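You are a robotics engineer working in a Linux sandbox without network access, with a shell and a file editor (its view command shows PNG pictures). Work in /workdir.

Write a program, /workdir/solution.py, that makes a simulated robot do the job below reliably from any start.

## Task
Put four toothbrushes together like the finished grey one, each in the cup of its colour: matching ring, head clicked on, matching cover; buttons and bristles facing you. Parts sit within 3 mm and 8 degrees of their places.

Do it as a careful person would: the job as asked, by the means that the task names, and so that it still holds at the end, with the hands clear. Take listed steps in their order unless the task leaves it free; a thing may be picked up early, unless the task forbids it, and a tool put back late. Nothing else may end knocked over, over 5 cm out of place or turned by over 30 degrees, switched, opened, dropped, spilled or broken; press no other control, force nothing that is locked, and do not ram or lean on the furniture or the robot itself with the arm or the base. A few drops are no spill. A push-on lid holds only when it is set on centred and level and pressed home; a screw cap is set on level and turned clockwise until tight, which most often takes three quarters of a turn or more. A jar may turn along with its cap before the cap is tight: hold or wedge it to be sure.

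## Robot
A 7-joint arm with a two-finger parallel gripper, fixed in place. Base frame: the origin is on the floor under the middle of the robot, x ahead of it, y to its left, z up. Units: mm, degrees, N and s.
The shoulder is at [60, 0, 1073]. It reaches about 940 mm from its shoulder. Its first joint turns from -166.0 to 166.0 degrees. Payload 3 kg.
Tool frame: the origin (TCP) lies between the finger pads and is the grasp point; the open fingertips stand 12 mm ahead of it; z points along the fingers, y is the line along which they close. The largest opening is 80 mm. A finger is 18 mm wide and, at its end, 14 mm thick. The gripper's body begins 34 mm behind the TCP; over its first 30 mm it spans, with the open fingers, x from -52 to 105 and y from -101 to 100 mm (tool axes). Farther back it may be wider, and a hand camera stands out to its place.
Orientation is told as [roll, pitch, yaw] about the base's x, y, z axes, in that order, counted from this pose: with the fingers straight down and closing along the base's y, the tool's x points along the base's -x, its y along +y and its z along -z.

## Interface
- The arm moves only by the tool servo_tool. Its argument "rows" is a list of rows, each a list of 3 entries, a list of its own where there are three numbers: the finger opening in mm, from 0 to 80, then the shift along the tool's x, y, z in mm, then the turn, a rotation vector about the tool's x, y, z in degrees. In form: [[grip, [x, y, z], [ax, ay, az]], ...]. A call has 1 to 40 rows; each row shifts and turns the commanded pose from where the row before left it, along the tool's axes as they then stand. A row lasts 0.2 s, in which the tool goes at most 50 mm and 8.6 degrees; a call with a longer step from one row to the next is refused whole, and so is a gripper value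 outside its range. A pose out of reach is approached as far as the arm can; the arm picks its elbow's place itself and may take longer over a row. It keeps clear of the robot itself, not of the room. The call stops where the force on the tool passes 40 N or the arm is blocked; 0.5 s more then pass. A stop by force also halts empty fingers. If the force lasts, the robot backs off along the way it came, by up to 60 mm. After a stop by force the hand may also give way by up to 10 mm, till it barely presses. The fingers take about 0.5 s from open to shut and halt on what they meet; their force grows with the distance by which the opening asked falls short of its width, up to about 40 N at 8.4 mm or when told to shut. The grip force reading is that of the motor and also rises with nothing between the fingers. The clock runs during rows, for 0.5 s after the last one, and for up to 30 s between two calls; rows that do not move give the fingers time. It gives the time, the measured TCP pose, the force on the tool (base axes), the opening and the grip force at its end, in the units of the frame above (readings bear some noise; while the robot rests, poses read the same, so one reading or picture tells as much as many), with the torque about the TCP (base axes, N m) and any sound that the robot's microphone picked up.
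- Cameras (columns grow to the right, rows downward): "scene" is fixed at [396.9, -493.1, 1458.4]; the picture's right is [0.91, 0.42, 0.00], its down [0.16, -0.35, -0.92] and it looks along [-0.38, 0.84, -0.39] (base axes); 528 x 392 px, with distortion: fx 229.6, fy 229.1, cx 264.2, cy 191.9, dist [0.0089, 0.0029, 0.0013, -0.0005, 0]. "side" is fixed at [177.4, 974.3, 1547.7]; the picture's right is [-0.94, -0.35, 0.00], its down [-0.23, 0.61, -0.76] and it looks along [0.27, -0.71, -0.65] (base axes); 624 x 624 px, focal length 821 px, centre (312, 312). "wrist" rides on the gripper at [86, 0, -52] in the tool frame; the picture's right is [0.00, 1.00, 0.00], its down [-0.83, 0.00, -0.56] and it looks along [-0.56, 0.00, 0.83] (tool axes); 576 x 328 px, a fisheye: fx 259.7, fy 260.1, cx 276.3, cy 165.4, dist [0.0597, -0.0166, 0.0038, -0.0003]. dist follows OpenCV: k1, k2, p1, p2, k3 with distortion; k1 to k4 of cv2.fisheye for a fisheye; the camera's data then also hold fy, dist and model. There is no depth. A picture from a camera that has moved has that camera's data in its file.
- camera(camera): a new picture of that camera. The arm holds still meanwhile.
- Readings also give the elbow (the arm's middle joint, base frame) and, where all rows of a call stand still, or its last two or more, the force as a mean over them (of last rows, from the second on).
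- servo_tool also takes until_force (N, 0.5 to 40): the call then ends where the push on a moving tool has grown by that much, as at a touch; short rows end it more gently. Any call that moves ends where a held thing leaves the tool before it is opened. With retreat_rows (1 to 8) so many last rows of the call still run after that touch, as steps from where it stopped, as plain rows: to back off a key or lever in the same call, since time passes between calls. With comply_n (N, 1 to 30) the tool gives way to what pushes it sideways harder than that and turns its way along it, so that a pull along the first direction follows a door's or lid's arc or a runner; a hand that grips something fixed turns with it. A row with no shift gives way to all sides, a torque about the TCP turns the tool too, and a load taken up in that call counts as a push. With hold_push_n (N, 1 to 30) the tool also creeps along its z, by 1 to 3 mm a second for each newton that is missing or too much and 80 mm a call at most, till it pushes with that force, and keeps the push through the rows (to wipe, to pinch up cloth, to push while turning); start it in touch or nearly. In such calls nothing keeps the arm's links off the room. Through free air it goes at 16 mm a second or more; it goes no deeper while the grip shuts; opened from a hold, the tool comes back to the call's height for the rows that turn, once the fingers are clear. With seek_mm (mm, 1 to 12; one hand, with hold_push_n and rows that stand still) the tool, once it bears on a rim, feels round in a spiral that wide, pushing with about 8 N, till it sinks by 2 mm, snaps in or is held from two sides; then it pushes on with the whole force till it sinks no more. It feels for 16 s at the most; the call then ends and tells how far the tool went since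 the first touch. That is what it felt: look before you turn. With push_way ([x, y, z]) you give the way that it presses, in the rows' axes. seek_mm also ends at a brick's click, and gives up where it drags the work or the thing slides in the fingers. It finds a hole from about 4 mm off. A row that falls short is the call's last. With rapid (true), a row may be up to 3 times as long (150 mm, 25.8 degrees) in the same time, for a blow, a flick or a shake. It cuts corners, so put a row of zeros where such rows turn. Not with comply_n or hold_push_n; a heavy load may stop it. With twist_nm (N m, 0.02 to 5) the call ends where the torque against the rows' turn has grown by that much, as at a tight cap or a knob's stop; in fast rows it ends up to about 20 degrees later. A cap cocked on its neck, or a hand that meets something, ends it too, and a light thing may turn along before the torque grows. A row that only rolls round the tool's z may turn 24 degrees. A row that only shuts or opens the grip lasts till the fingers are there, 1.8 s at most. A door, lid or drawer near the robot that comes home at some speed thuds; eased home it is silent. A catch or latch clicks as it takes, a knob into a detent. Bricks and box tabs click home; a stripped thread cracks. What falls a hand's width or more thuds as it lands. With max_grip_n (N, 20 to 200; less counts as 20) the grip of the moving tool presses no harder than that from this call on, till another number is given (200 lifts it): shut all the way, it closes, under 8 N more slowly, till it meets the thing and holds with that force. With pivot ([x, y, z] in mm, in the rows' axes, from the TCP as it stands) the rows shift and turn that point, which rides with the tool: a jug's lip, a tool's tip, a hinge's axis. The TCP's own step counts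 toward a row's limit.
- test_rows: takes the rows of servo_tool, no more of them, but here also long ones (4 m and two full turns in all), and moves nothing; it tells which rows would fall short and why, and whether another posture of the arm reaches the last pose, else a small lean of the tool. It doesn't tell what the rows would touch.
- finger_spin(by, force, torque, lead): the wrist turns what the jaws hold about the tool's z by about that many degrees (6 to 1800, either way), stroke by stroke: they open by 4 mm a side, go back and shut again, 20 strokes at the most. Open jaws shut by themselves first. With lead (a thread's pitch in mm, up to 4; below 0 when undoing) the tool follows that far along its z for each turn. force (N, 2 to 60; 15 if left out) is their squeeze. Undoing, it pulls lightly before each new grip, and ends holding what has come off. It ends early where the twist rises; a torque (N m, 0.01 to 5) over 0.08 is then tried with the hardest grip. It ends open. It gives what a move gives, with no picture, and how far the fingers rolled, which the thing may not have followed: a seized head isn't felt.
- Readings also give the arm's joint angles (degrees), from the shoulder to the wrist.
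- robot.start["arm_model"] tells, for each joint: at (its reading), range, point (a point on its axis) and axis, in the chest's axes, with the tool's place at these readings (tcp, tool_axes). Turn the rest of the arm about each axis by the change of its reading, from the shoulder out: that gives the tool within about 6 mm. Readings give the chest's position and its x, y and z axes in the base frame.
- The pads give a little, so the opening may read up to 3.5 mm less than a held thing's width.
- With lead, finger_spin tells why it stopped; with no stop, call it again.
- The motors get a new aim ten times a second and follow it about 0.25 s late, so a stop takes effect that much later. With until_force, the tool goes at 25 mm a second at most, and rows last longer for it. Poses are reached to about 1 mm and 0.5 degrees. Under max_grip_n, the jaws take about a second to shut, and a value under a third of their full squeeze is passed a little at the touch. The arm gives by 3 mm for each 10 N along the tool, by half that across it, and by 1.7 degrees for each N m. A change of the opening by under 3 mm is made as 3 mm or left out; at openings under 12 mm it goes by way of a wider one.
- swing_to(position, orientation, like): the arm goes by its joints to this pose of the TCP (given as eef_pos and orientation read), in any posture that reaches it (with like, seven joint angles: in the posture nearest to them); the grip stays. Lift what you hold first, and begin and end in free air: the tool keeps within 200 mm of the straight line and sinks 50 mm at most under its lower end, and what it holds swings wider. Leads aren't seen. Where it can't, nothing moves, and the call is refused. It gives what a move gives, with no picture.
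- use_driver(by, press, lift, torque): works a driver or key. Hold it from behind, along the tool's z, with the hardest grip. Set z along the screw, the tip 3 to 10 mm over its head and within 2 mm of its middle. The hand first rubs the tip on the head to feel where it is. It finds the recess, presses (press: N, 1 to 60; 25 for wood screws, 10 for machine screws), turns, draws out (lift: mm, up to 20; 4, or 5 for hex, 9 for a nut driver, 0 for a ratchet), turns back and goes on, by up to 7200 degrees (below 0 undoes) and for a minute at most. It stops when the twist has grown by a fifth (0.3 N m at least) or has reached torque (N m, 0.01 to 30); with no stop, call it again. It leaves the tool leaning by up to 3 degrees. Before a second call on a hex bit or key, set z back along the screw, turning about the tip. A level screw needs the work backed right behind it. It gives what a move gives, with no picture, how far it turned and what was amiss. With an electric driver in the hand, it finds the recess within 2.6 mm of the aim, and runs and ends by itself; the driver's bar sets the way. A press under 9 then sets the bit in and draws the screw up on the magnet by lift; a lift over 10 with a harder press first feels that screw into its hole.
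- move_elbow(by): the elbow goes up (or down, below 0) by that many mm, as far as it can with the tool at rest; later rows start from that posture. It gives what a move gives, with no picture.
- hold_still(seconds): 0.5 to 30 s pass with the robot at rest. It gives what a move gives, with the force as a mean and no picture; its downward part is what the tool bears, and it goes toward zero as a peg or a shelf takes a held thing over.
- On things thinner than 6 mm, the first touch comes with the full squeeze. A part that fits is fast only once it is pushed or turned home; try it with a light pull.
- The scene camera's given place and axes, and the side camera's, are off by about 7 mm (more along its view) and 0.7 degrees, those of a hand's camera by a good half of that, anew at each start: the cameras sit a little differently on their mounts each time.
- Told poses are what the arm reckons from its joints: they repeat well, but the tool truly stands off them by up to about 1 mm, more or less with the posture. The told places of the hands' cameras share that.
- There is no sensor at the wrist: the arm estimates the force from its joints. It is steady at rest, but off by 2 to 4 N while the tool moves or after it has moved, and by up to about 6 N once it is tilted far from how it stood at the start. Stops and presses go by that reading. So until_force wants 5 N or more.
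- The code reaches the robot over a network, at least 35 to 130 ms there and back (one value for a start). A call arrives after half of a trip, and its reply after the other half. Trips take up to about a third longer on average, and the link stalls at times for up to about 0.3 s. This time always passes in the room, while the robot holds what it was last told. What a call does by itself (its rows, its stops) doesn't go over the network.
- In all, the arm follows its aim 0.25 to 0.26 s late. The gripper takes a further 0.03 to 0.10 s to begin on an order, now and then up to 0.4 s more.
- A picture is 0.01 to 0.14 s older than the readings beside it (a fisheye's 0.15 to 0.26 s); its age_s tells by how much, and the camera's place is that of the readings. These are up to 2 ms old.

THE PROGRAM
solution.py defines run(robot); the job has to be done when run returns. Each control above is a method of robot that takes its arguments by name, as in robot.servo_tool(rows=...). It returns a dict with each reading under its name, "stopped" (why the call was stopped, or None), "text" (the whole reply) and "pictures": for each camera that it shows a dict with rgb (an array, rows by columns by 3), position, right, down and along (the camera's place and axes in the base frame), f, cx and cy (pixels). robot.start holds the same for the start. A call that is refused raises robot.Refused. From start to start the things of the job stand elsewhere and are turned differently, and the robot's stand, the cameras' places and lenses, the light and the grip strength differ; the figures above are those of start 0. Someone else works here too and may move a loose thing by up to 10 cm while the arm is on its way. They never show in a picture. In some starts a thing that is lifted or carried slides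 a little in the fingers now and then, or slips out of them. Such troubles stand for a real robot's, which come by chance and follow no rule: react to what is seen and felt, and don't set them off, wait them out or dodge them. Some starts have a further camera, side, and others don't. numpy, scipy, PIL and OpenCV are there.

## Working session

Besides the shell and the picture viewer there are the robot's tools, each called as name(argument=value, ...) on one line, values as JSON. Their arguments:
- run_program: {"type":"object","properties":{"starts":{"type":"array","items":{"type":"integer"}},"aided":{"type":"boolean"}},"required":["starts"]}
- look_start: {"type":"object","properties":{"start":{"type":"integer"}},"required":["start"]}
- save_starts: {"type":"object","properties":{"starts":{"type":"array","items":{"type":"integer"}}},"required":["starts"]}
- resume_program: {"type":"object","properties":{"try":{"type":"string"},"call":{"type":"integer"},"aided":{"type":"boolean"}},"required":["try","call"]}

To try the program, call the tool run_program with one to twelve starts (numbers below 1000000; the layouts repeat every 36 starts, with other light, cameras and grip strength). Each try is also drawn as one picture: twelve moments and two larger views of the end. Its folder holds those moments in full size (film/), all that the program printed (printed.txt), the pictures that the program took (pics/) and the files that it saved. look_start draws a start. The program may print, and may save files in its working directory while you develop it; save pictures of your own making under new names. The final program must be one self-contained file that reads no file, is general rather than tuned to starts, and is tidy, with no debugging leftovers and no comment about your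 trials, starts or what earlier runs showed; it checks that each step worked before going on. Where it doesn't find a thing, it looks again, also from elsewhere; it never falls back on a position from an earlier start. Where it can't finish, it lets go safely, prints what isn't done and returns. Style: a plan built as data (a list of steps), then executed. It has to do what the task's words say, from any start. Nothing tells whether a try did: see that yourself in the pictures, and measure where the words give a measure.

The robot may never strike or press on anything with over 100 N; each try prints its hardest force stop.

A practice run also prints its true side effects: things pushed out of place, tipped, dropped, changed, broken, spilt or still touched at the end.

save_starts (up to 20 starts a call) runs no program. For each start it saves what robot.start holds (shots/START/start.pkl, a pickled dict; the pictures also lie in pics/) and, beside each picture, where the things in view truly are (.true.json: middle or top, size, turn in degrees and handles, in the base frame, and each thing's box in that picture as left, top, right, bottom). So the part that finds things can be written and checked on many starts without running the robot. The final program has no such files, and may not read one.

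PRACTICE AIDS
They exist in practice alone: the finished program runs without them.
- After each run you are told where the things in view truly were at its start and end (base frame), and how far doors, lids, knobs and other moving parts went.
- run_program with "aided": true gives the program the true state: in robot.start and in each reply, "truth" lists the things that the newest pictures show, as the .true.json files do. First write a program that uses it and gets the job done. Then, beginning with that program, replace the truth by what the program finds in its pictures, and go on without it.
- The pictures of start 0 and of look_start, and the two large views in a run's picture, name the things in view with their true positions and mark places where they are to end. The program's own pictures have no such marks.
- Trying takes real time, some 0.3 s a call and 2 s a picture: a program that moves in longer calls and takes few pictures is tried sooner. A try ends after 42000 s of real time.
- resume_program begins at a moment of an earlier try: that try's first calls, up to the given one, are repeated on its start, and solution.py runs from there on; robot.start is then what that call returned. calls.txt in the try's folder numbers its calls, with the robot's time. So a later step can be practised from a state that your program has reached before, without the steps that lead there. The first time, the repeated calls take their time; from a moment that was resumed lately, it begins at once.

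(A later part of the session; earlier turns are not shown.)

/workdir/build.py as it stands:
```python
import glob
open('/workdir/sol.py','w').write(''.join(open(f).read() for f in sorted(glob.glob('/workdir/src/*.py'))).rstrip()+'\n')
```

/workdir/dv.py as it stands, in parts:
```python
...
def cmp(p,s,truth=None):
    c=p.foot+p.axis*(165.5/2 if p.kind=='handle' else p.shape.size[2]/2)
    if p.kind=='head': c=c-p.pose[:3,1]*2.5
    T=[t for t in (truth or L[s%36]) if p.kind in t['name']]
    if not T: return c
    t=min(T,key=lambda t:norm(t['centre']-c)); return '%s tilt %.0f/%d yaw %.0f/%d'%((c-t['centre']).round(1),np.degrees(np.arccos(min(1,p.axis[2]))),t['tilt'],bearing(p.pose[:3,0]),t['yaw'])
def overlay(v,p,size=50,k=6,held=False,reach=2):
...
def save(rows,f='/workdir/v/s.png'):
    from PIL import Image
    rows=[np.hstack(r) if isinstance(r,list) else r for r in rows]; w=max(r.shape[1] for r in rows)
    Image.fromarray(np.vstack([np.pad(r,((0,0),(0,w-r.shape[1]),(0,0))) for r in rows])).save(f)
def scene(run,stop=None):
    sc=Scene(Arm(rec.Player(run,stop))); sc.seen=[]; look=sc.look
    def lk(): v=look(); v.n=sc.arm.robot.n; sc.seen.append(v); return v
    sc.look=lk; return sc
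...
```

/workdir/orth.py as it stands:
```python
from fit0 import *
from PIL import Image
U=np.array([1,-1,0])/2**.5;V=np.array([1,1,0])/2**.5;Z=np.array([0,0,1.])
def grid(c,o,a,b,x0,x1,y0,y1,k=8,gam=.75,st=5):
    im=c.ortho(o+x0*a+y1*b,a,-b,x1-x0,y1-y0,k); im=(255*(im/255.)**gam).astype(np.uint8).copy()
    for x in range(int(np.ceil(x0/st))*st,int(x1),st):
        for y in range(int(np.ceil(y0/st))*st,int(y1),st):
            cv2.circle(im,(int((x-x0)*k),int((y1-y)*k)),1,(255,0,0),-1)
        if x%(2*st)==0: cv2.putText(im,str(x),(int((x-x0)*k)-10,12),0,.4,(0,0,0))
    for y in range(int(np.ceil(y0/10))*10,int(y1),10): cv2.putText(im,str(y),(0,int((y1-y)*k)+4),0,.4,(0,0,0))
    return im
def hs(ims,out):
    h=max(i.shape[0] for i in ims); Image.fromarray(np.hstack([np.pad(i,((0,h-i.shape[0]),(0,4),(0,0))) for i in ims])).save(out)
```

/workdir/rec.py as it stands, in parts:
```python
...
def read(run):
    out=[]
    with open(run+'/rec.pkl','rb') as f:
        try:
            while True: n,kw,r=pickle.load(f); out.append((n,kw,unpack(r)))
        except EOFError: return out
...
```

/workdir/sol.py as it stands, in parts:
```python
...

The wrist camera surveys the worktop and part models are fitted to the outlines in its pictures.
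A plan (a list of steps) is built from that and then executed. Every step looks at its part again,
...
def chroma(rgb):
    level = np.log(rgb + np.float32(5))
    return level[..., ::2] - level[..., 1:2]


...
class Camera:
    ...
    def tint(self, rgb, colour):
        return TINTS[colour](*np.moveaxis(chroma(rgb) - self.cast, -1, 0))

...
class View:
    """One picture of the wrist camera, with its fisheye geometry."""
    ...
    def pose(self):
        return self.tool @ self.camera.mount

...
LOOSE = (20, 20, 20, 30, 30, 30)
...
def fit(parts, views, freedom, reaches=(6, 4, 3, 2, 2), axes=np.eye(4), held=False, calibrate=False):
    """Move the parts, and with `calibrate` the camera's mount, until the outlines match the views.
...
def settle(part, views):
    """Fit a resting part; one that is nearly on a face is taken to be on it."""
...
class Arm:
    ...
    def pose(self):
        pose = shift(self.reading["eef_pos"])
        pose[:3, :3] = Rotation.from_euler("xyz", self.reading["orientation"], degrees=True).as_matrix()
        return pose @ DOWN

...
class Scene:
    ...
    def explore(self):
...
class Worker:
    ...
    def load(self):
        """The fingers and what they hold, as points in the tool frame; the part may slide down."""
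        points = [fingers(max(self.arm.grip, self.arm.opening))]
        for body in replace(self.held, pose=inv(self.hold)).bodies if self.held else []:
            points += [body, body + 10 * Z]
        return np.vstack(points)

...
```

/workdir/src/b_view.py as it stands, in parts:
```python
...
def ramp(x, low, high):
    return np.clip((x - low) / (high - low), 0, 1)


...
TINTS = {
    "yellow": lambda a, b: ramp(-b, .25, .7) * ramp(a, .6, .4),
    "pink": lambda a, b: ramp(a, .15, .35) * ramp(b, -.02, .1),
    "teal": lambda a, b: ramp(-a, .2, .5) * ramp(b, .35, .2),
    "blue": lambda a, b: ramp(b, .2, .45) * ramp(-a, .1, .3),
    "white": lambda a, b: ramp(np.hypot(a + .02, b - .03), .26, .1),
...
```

```bash
cd /workdir && cat > tl.py <<'E'
"""timeline of a recording: tl.py RUN [from [to]] ; -c only changes of truth"""
import sys,rec,numpy as np
np.set_printoptions(suppress=True,linewidth=200,precision=1,legacy='1.25')
a=[x for x in sys.argv[1:] if x[0]!='-']; C=rec.read(a[0]); lo=int(a[1]) if len(a)>1 else 0; hi=int(a[2]) if len(a)>2 else 9999
known=[]
for i,(n,kw,r) in enumerate(C):
    show=lo<=i<=hi
    if show and '-c' not in sys.argv:
        if 'eef_pos' in r: print(i,n[:5],len(kw.get('rows',[])),kw.get('until_force',''),'t',r['t'],r['eef_pos'],r['orientation'],'F',r['ft_force'],'w',r['gripper_width'],r['grasp_force'],r.get('stopped') or '',r.get('heard') or '')
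        else: print(i,n, r.get('would fall short',''))
    elif show and (r.get('heard') or r.get('stopped') and 'until_force' not in kw): print(i,r.get('heard'),r.get('stopped'))
    for t in r.get('truth',[]) if n in('camera','start') else []:
        if not any(k in t['name'] for k in('handle','ring','cover','head')): continue
        c=np.array(t.get('centre',t.get('middle')))
        if not any(k==t['name'] and np.linalg.norm(c-p)<1.8 for k,p in known):
            known.append((t['name'],c))
            if show and i>38: print('     ',i,t['name'],c,{k:v for k,v in t.items() if k in('yaw','tilt')})
E
python tl.py runs/012_start3 40 57; python tl.py runs/012_start3 58 110 -c;  python tl.py runs/012_start3 110
```

```text
40 test_rows 
41 servo 19  t 84.7 [523.5, 468.2, 1019.4] [0.1, -0.1, 110.0] F [0.4, 0.6, 1.1] w 35.4 0.0  
42 camera 
43 servo 25  t 90.4 [523.3, 468.2, 1050.9] [0.1, -9.8, 0.2] F [0.8, 0.5, -0.8] w 35.4 0.1  
44 camera 
45 servo 9 6 t 92.9 [522.6, 469.2, 1026.0] [-0.3, -10.1, 0.2] F [0.3, 1.4, -1.3] w 35.4 0.0  
46 servo 9 6 t 95.3 [523.0, 468.8, 1000.1] [0.1, -9.8, 0.2] F [-0.4, 1.4, -0.9] w 35.4 0.0  
47 servo 4  t 96.8 [523.0, 468.8, 1000.2] [0.1, -9.8, 0.2] F [-0.4, 1.4, -0.8] w 21.8 31.1  
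48 servo 8  t 99.0 [522.6, 468.6, 1050.1] [0.1, -9.8, 0.1] F [0.7, 0.6, -2.4] w 21.8 30.7  
49 servo 18  t 103.3 [634.5, 245.0, 1057.5] [0.0, -10.4, -0.2] F [-0.1, 0.7, -2.2] w 21.8 30.9  
50 camera 
      50 toothbrush handle [ 635.  245. 1008.] {'yaw': -45.0, 'tilt': 1}
51 servo 5 6 t 105.0 [633.3, 245.3, 1047.8] [0.0, -10.4, 0.3] F [0.1, 0.6, -1.2] w 21.8 31.1  
52 servo 13 8 t 108.2 [634.3, 244.7, 1008.4] [0.1, -10.4, -0.2] F [1.2, 1.7, -1.0] w 21.8 31.1  
53 servo 4  t 109.7 [634.3, 244.6, 1008.4] [0.1, -10.4, -0.2] F [1.5, 1.5, -1.1] w 33.7 0.1  
54 servo 8  t 111.9 [634.3, 243.9, 1057.2] [0.1, -10.4, -0.2] F [0.4, 0.7, -2.4] w 33.7 0.0  
55 camera 
      55 toothbrush handle [633. 244. 958.] {'yaw': -45.0, 'tilt': 0}
56 servo 20  t 116.9 [634.0, 245.2, 1092.8] [0.2, -0.1, -69.7] F [-0.9, 0.4, 1.0] w 33.7 0.0  
57 camera 
      68 toothbrush handle [ 598.  280. 1006.] {'yaw': -45.0, 'tilt': 1}
      73 toothbrush handle [598. 279. 958.] {'yaw': -45.0, 'tilt': 0}
      86 toothbrush handle [ 563.  316. 1008.] {'yaw': -45.0, 'tilt': 0}
      91 toothbrush handle [562. 315. 958.] {'yaw': -45.0, 'tilt': 0}
      104 toothbrush handle [ 528.  351. 1008.] {'yaw': -45.0, 'tilt': 0}
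      109 toothbrush handle [527. 350. 958.] {'yaw': -45.0, 'tilt': 0}
110 servo 18  t 230.6 [527.3, 351.6, 1073.7] [-0.3, 0.0, 24.9] F [-0.8, 0.6, -0.3] w 34.0 0.3  
111 camera 
112 test_rows 
113 servo 30  t 242.0 [258.8, 501.6, 927.0] [0.0, -0.2, -160.1] F [-0.6, -0.2, -0.6] w 30.9 0.0  
114 camera 
115 servo 19  t 246.6 [258.7, 499.9, 928.9] [-0.4, 39.7, 129.9] F [-1.0, 3.0, -1.1] w 30.9 0.0  
116 camera 
117 test_rows 
118 servo 20  t 256.4 [257.5, 501.0, 931.7] [-15.3, -10.1, 40.7] F [-0.5, 1.0, -1.3] w 30.9 0.1  
119 camera 
120 servo 14 6 t 259.9 [258.3, 498.6, 903.8] [-9.9, -11.8, 42.9] F [-0.1, 1.2, -0.6] w 30.9 0.1  
121 servo 9 6 t 262.3 [257.1, 498.5, 879.9] [-9.9, -11.8, 43.4] F [0.7, 1.0, -1.1] w 30.9 0.0  
122 servo 4  t 263.9 [257.1, 498.8, 882.4] [-9.8, -11.8, 43.4] F [0.3, 0.9, 5.3] w 0.0 23.1  
```

```bash
cd /workdir && cat > pv.py <<'E'
"""pv.py RUN n n n ... : wrist pictures of those calls"""
import sys,rec,numpy as np,cv2
from PIL import Image
C=rec.read(sys.argv[1]); ims=[]
for n in sys.argv[2:]:
    im=C[int(n)][2]['pictures']['wrist']['rgb'].copy(); cv2.putText(im,n,(5,20),0,.6,(255,255,0),2); ims.append(im)
k=2 if len(ims) in(2,4) else min(3,len(ims))
while len(ims)%k: ims.append(ims[0]*0)
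Image.fromarray(np.vstack([np.hstack(ims[i:i+k]) for i in range(0,len(ims),k)])).save('v/s.png')
E
python pv.py runs/012_start3 50 55 57 114 116 119
```

```text
(no output)
```

View /workdir/v/s.png

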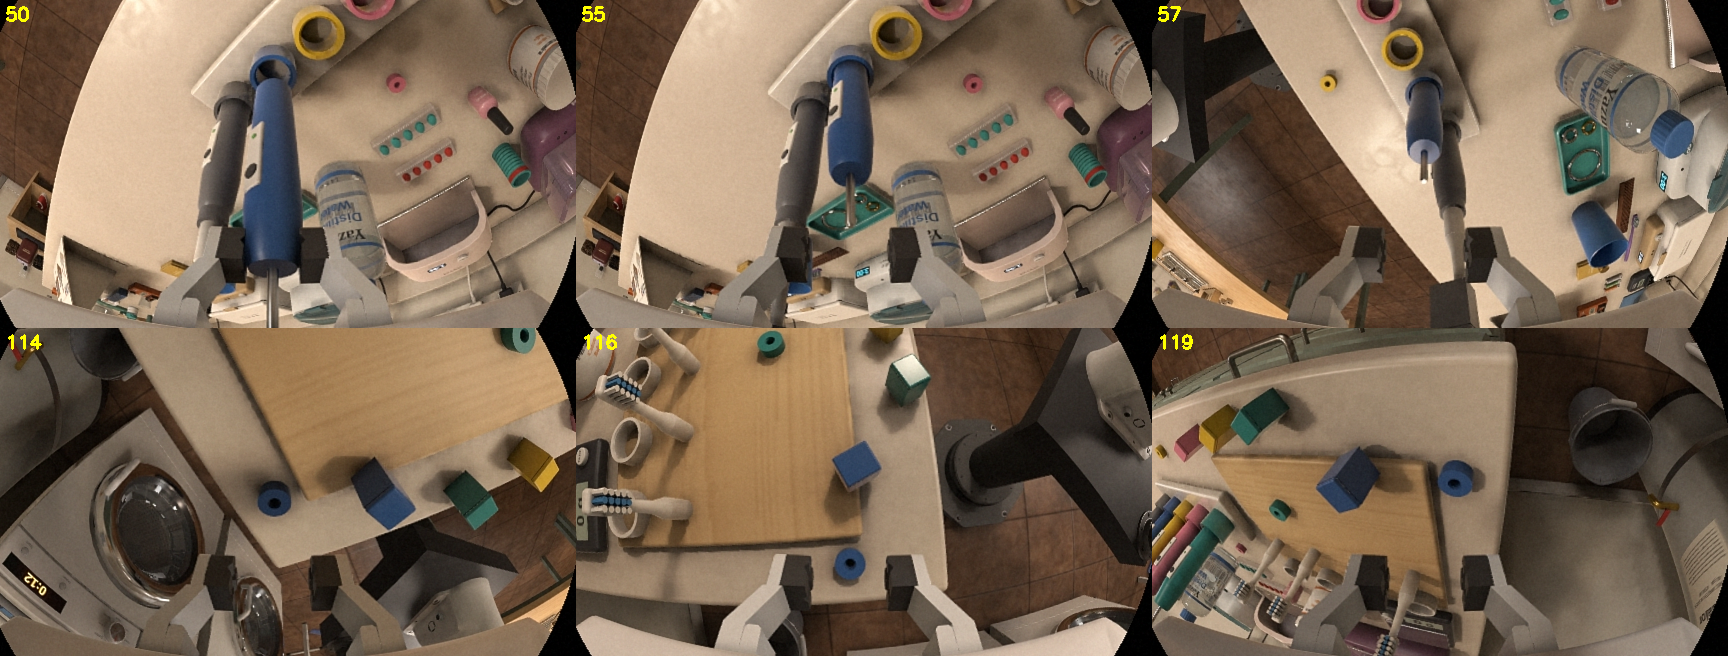

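```bash
cd /workdir && cat >> dv.py <<'E'
def explored(run,fresh=False):
    """(scene after explore, {call: View}, calls)"""
    import os; f=run+'/sc.pkl'
    if fresh or not os.path.exists(f):
        sc=scene(run); sc.explore(); del sc.look,sc.seen; sc.arm=None; pickle.dump(sc,open(f,'wb'))
    sc=pickle.load(open(f,'rb')); C=rec.read(run); V={}; w=80
    for i,(n,kw,r) in enumerate(C):
        w=r.get('gripper_width',w)
        if n=='camera': V[i]=View(r['pictures']['wrist'],w,sc.camera); V[i].truth=r.get('truth')
    return sc,V,C
def get(sc,name): return [p for p in sc.parts if str(p)==name][0]
E
cat > t10.py <<'E'
from dv import *
sc,V,C=explored('runs/012_start3')
p=get(sc,'blue ring'); print(cmp(p,3))
rows=[]
for vs in ([114,116],[114,116,119]):
    vs=[V[i] for i in vs]
    q=replace(p); fit([q],vs,LOOSE,(8,6,4,3,2,2)); print(' loose',cmp(q,3),q.match)
    settle(p,vs); print(cmp(p,3),p.match,p.pose[:3,:3].ravel()); rows.append([overlay(v,p,70,4) for v in vs])
save(rows)
E
python t10.py
```

```text
[ 0.9  0.7 -0.4] tilt 0/0 yaw 0/-176
 loose [0.1 0.3 4.6] tilt 34/0 yaw -1/-176 0.6923076923076923
[0.  0.2 4.7] tilt 34/0 yaw -0/-176 0.7019230769230769 [ 0.84 -0.07 -0.54 -0.01  0.99 -0.14  0.54  0.12  0.83]
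 loose [-1.2 -0.2  2.4] tilt 33/0 yaw -0/-176 0.7627801120448179
[-1.3 -0.2  2.4] tilt 33/0 yaw -0/-176 0.7619047619047619 [ 0.86 -0.12 -0.49 -0.    0.97 -0.24  0.51  0.21  0.84]
```

View /workdir/v/s.png

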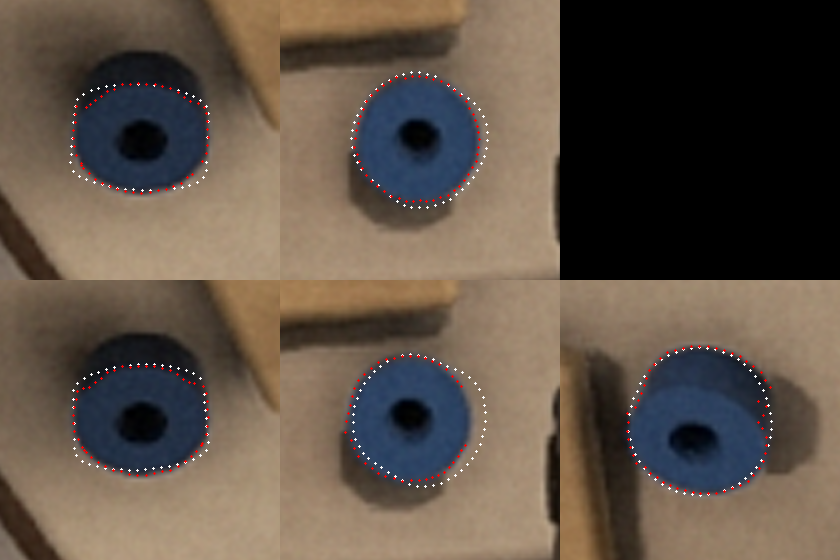

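```bash
cd /workdir && cat > t11.py <<'E'
from dv import *
sc,V,C=explored('runs/012_start3')
print(sc.camera.cast)
S=900; im=np.full((S,S,3),255,np.uint8)
def px(ab): return (np.array([S/2,S*.38])+ab*(200,-200)).astype(int)
for k in np.arange(-2,2.1,.5):
    cv2.line(im,px(np.array([k,-3])),px(np.array([k,3])),(220,220,220)); cv2.line(im,px(np.array([-3,k])),px(np.array([3,k])),(220,220,220))
for i in (114,116,119,50,57,44,42):
    v=V[i]; rgb=cv2.GaussianBlur(v.rgb,(0,0),.8); g=cv2.morphologyEx(chroma(rgb),cv2.MORPH_GRADIENT,np.ones((3,3))).max(2)
    P=rgb[v.clear&(g<.25)]; ab=chroma(P)-sc.camera.cast; q=px(ab).clip(0,S-2)
    for d in ((0,0),(0,1),(1,0),(1,1)): im[q[:,1]+d[0],q[:,0]+d[1]]=P
save([im])
v=V[114]; print(np.c_[v.rgb[148:172:2,275],chroma(v.rgb[148:172:2,275])-sc.camera.cast])
E
python t11.py
```

```text
[ 0.14 -0.17]
[[91.   79.   65.   -0.01 -0.01]
 [92.   78.   64.    0.01 -0.01]
 [70.   61.   53.   -0.02  0.04]
 [17.   18.   20.   -0.19  0.26]
 [21.   23.   27.   -0.22  0.31]
 [21.   23.   29.   -0.22  0.37]
 [22.   27.   35.   -0.31  0.4 ]
 [37.   47.   65.   -0.36  0.47]
 [34.   47.   67.   -0.43  0.5 ]
 [34.   45.   64.   -0.39  0.5 ]
 [34.   46.   68.   -0.41  0.53]
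 [12.   19.   28.   -0.49  0.49]]
```

View /workdir/v/s.png

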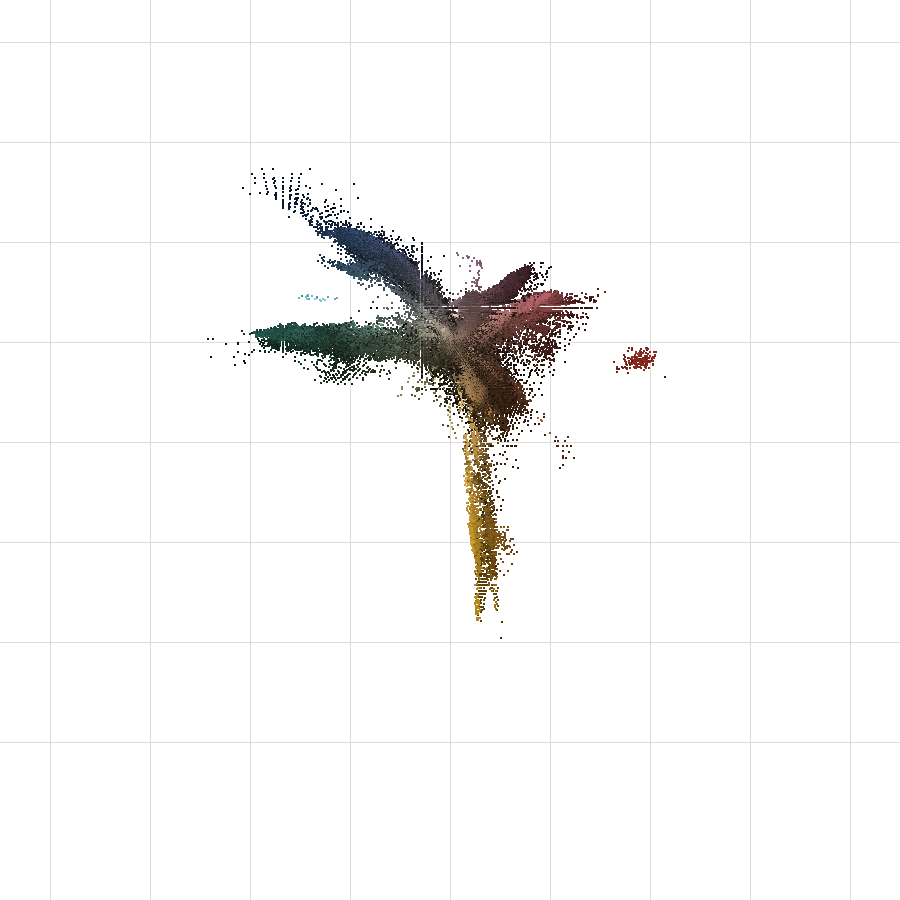

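```bash
cd /workdir && cat t5.py | head -40; echo ------; cat t6.py | head -30; echo -----; head -30 vis0.py; ls runs/008_start11 | head
```

```text
from orth import *
D=load('runs/006_start3'); m=np.load('m3.npy'); C=[Cam(d,m) for d in D]
O=np.array([404,587,0.])
def best(p):
    c=[c for c in C if 40<c.proj(p)[0]<500 and 25<c.proj(p)[1]<200]; return sorted(c,key=lambda c:np.linalg.norm(c.p-p))
P=lambda u,v,z:O+u*U+v*V+z*Z
ims=[grid(c,P(0,0,874.5),U,V,170,290,-135,-25,k=5,st=10) for c in best(P(225,-80,874))[:2]]+[grid(c,P(0,0,874.5),U,V,410,520,-135,-25,k=5,st=10) for c in best(P(480,-80,874))[:1]]
hs(ims,'v/a.png')
ims=[grid(c,P(0,0,868),U,V,-50,220,-200,50,k=3,st=10) for c in best(P(90,-80,868))[-3:-1]]
hs(ims,'v/b.png')
a,b=Image.open('v/a.png'),Image.open('v/b.png'); W=Image.new('RGB',(max(a.width,b.width),a.height+b.height)); W.paste(a,(0,0)); W.paste(b,(0,a.height)); W.save('v/s.png')
------
from dv import *
for s in (13,19,23):
    sc=scene(f'runs/010_start{s}'); t=time.time()
    h,c=sc.find_work(); sc.set_frame(h,c); print(time.time()-t,sc.half_width,[apply(inv(sc.frame),x.foot) for x in c])
-----
import numpy as np,pickle,glob,cv2
from scipy.spatial.transform import Rotation as Rot
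from scipy.optimize import least_squares
from devlib import *
class Cam:
    def __init__(s,d,m=np.zeros(9)):
        s.d=d; s.rgb=d['rgb']; R=np.c_[d['right'],d['down'],d['along']]; u,_,v=np.linalg.svd(R); s.R0=u@v; s.p0=np.array(d['position']); s.set(m)
    def set(s,m):
        d=s.d; s.R=s.R0@Rot.from_rotvec(m[3:6],degrees=True).as_matrix(); s.p=s.p0+s.R0@m[:3]
        s.f=np.array([d['f'],d.get('fy',d['f'])])*(1+m[6]/100); s.c=np.array([d['cx'],d['cy']])+m[7:9]; s.k=d.get('dist'); s.fish=d.get('model')=='fisheye'; return s
    def proj(s,P):
        q=(np.asarray(P,float)-s.p)@s.R
        if not s.fish: return q[...,:2]/q[...,2:]*s.f+s.c
        r=np.hypot(q[...,0],q[...,1])+1e-12; t=np.arctan2(r,q[...,2]); k=s.k; t2=t*t
        return q[...,:2]*(t*(1+t2*(k[0]+t2*(k[1]+t2*(k[2]+t2*k[3]))))/r)[...,None]*s.f+s.c
    def ray(s,px):
        x=(np.asarray(px,float)-s.c)/s.f; r=np.linalg.norm(x,axis=-1)+1e-12; t=r.copy(); k=s.k
        for i in range(8): t2=t*t; t=r/(1+t2*(k[0]+t2*(k[1]+t2*(k[2]+t2*k[3]))))
        return np.concatenate([x*(np.sin(t)/r)[...,None],np.cos(t)[...,None]],-1)@s.R.T
    def ortho(s,o,a,b,w,h,k):
        i,j=np.meshgrid(np.arange(int(w*k))/k,np.arange(int(h*k))/k)
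        px=s.proj(np.array(o)+i[...,None]*np.array(a)+j[...,None]*np.array(b)).astype(np.float32)
        return cv2.remap(s.rgb,px[...,0],px[...,1],cv2.INTER_CUBIC)
def load(run,cam='wrist'):
    return [d for d in (pickle.load(open(f,'rb')) for f in sorted(glob.glob(run+'/snap*.pkl'))) if d['cam']==cam]
def epi(a,b,pa,pb):
    ra,rb=a.ray(pa),b.ray(pb); t=b.p-a.p
    na=np.cross(t,ra); nb=np.cross(t,rb)
    return (na*rb).sum(-1)/np.sqrt((na**2).sum(-1)+(nb**2).sum(-1))*260
def match(cams):
calls.txt
film
film.png
log.txt
pics
printed.txt
snap000.pkl
snap001.pkl
snap002.pkl
snap003.pkl
```

```bash
cd /workdir && python - <<'E'
s=open('src/b_view.py').read() 
a=open('src/a_base.py').read()
print('TINTS' in a, 'TINTS' in s)
E
grep -n "TINTS\|def ramp\|def chroma" src/*.py; cat > t11.py <<'E'
from dv import *
import vis0
T2 = {
    "yellow": lambda a, b: ramp(-b, .3, .65) * ramp(a, .6, .4),
    "pink": lambda a, b: ramp(a + b / 2, .1, .3) * ramp(b + a / 3, -.05, .08),
    "teal": lambda a, b: ramp(-a, .12, .32) * ramp(b + a / 2, .12, 0),
    "blue": lambda a, b: ramp(b - a, .22, .45) * ramp(b + a / 2, 0, .1) * ramp(-a, 0, .1),
}
rows=[]
for s in (2,8,11,34):
    D=vis0.load(f'runs/008_start{s}'); sv=[d for d in D if d['tag']=='survey']; od=[d for d in D if d['tag'].startswith('odd')]
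    P=np.concatenate([d['rgb'][20:200,60:500].reshape(-1,3)[::7] for d in sv]); cast=np.median(chroma(P[P[:,2]>=np.percentile(P[:,2],70)]),0); print(cast)
    g=np.exp(-np.insert(cast,1,0)); row=[]
    for d in (od[0],):
        rgb=d['rgb']; lv=cv2.GaussianBlur(np.log(rgb*g+4).astype(np.float32),(0,0),.7); ab=lv[...,::2]-lv[...,1:2]
        col=dict(yellow=(255,230,0),pink=(255,60,160),teal=(0,220,160),blue=(50,90,255))
        new=sum(T2[c](ab[...,0],ab[...,1])[...,None]*col[c] for c in col).clip(0,255).astype(np.uint8)
        ab=chroma(rgb)-cast
        old=sum(TINTS[c](ab[...,0],ab[...,1])[...,None]*col[c] for c in col).clip(0,255).astype(np.uint8)
        row+=[rgb,old,new]
    rows.append([r[:260] for r in row])
save(rows)
E
python t11.py
```

```text
False True
src/b_view.py:3:def ramp(x, low, high):
src/b_view.py:9:TINTS = {
src/b_view.py:19:def chroma(rgb):
src/b_view.py:45:        return TINTS[colour](*np.moveaxis(chroma(rgb) - self.cast, -1, 0))
[ 0.1  -0.15]
[ 0.1  -0.17]
[ 0.07 -0.13]
[ 0.14 -0.14]
```

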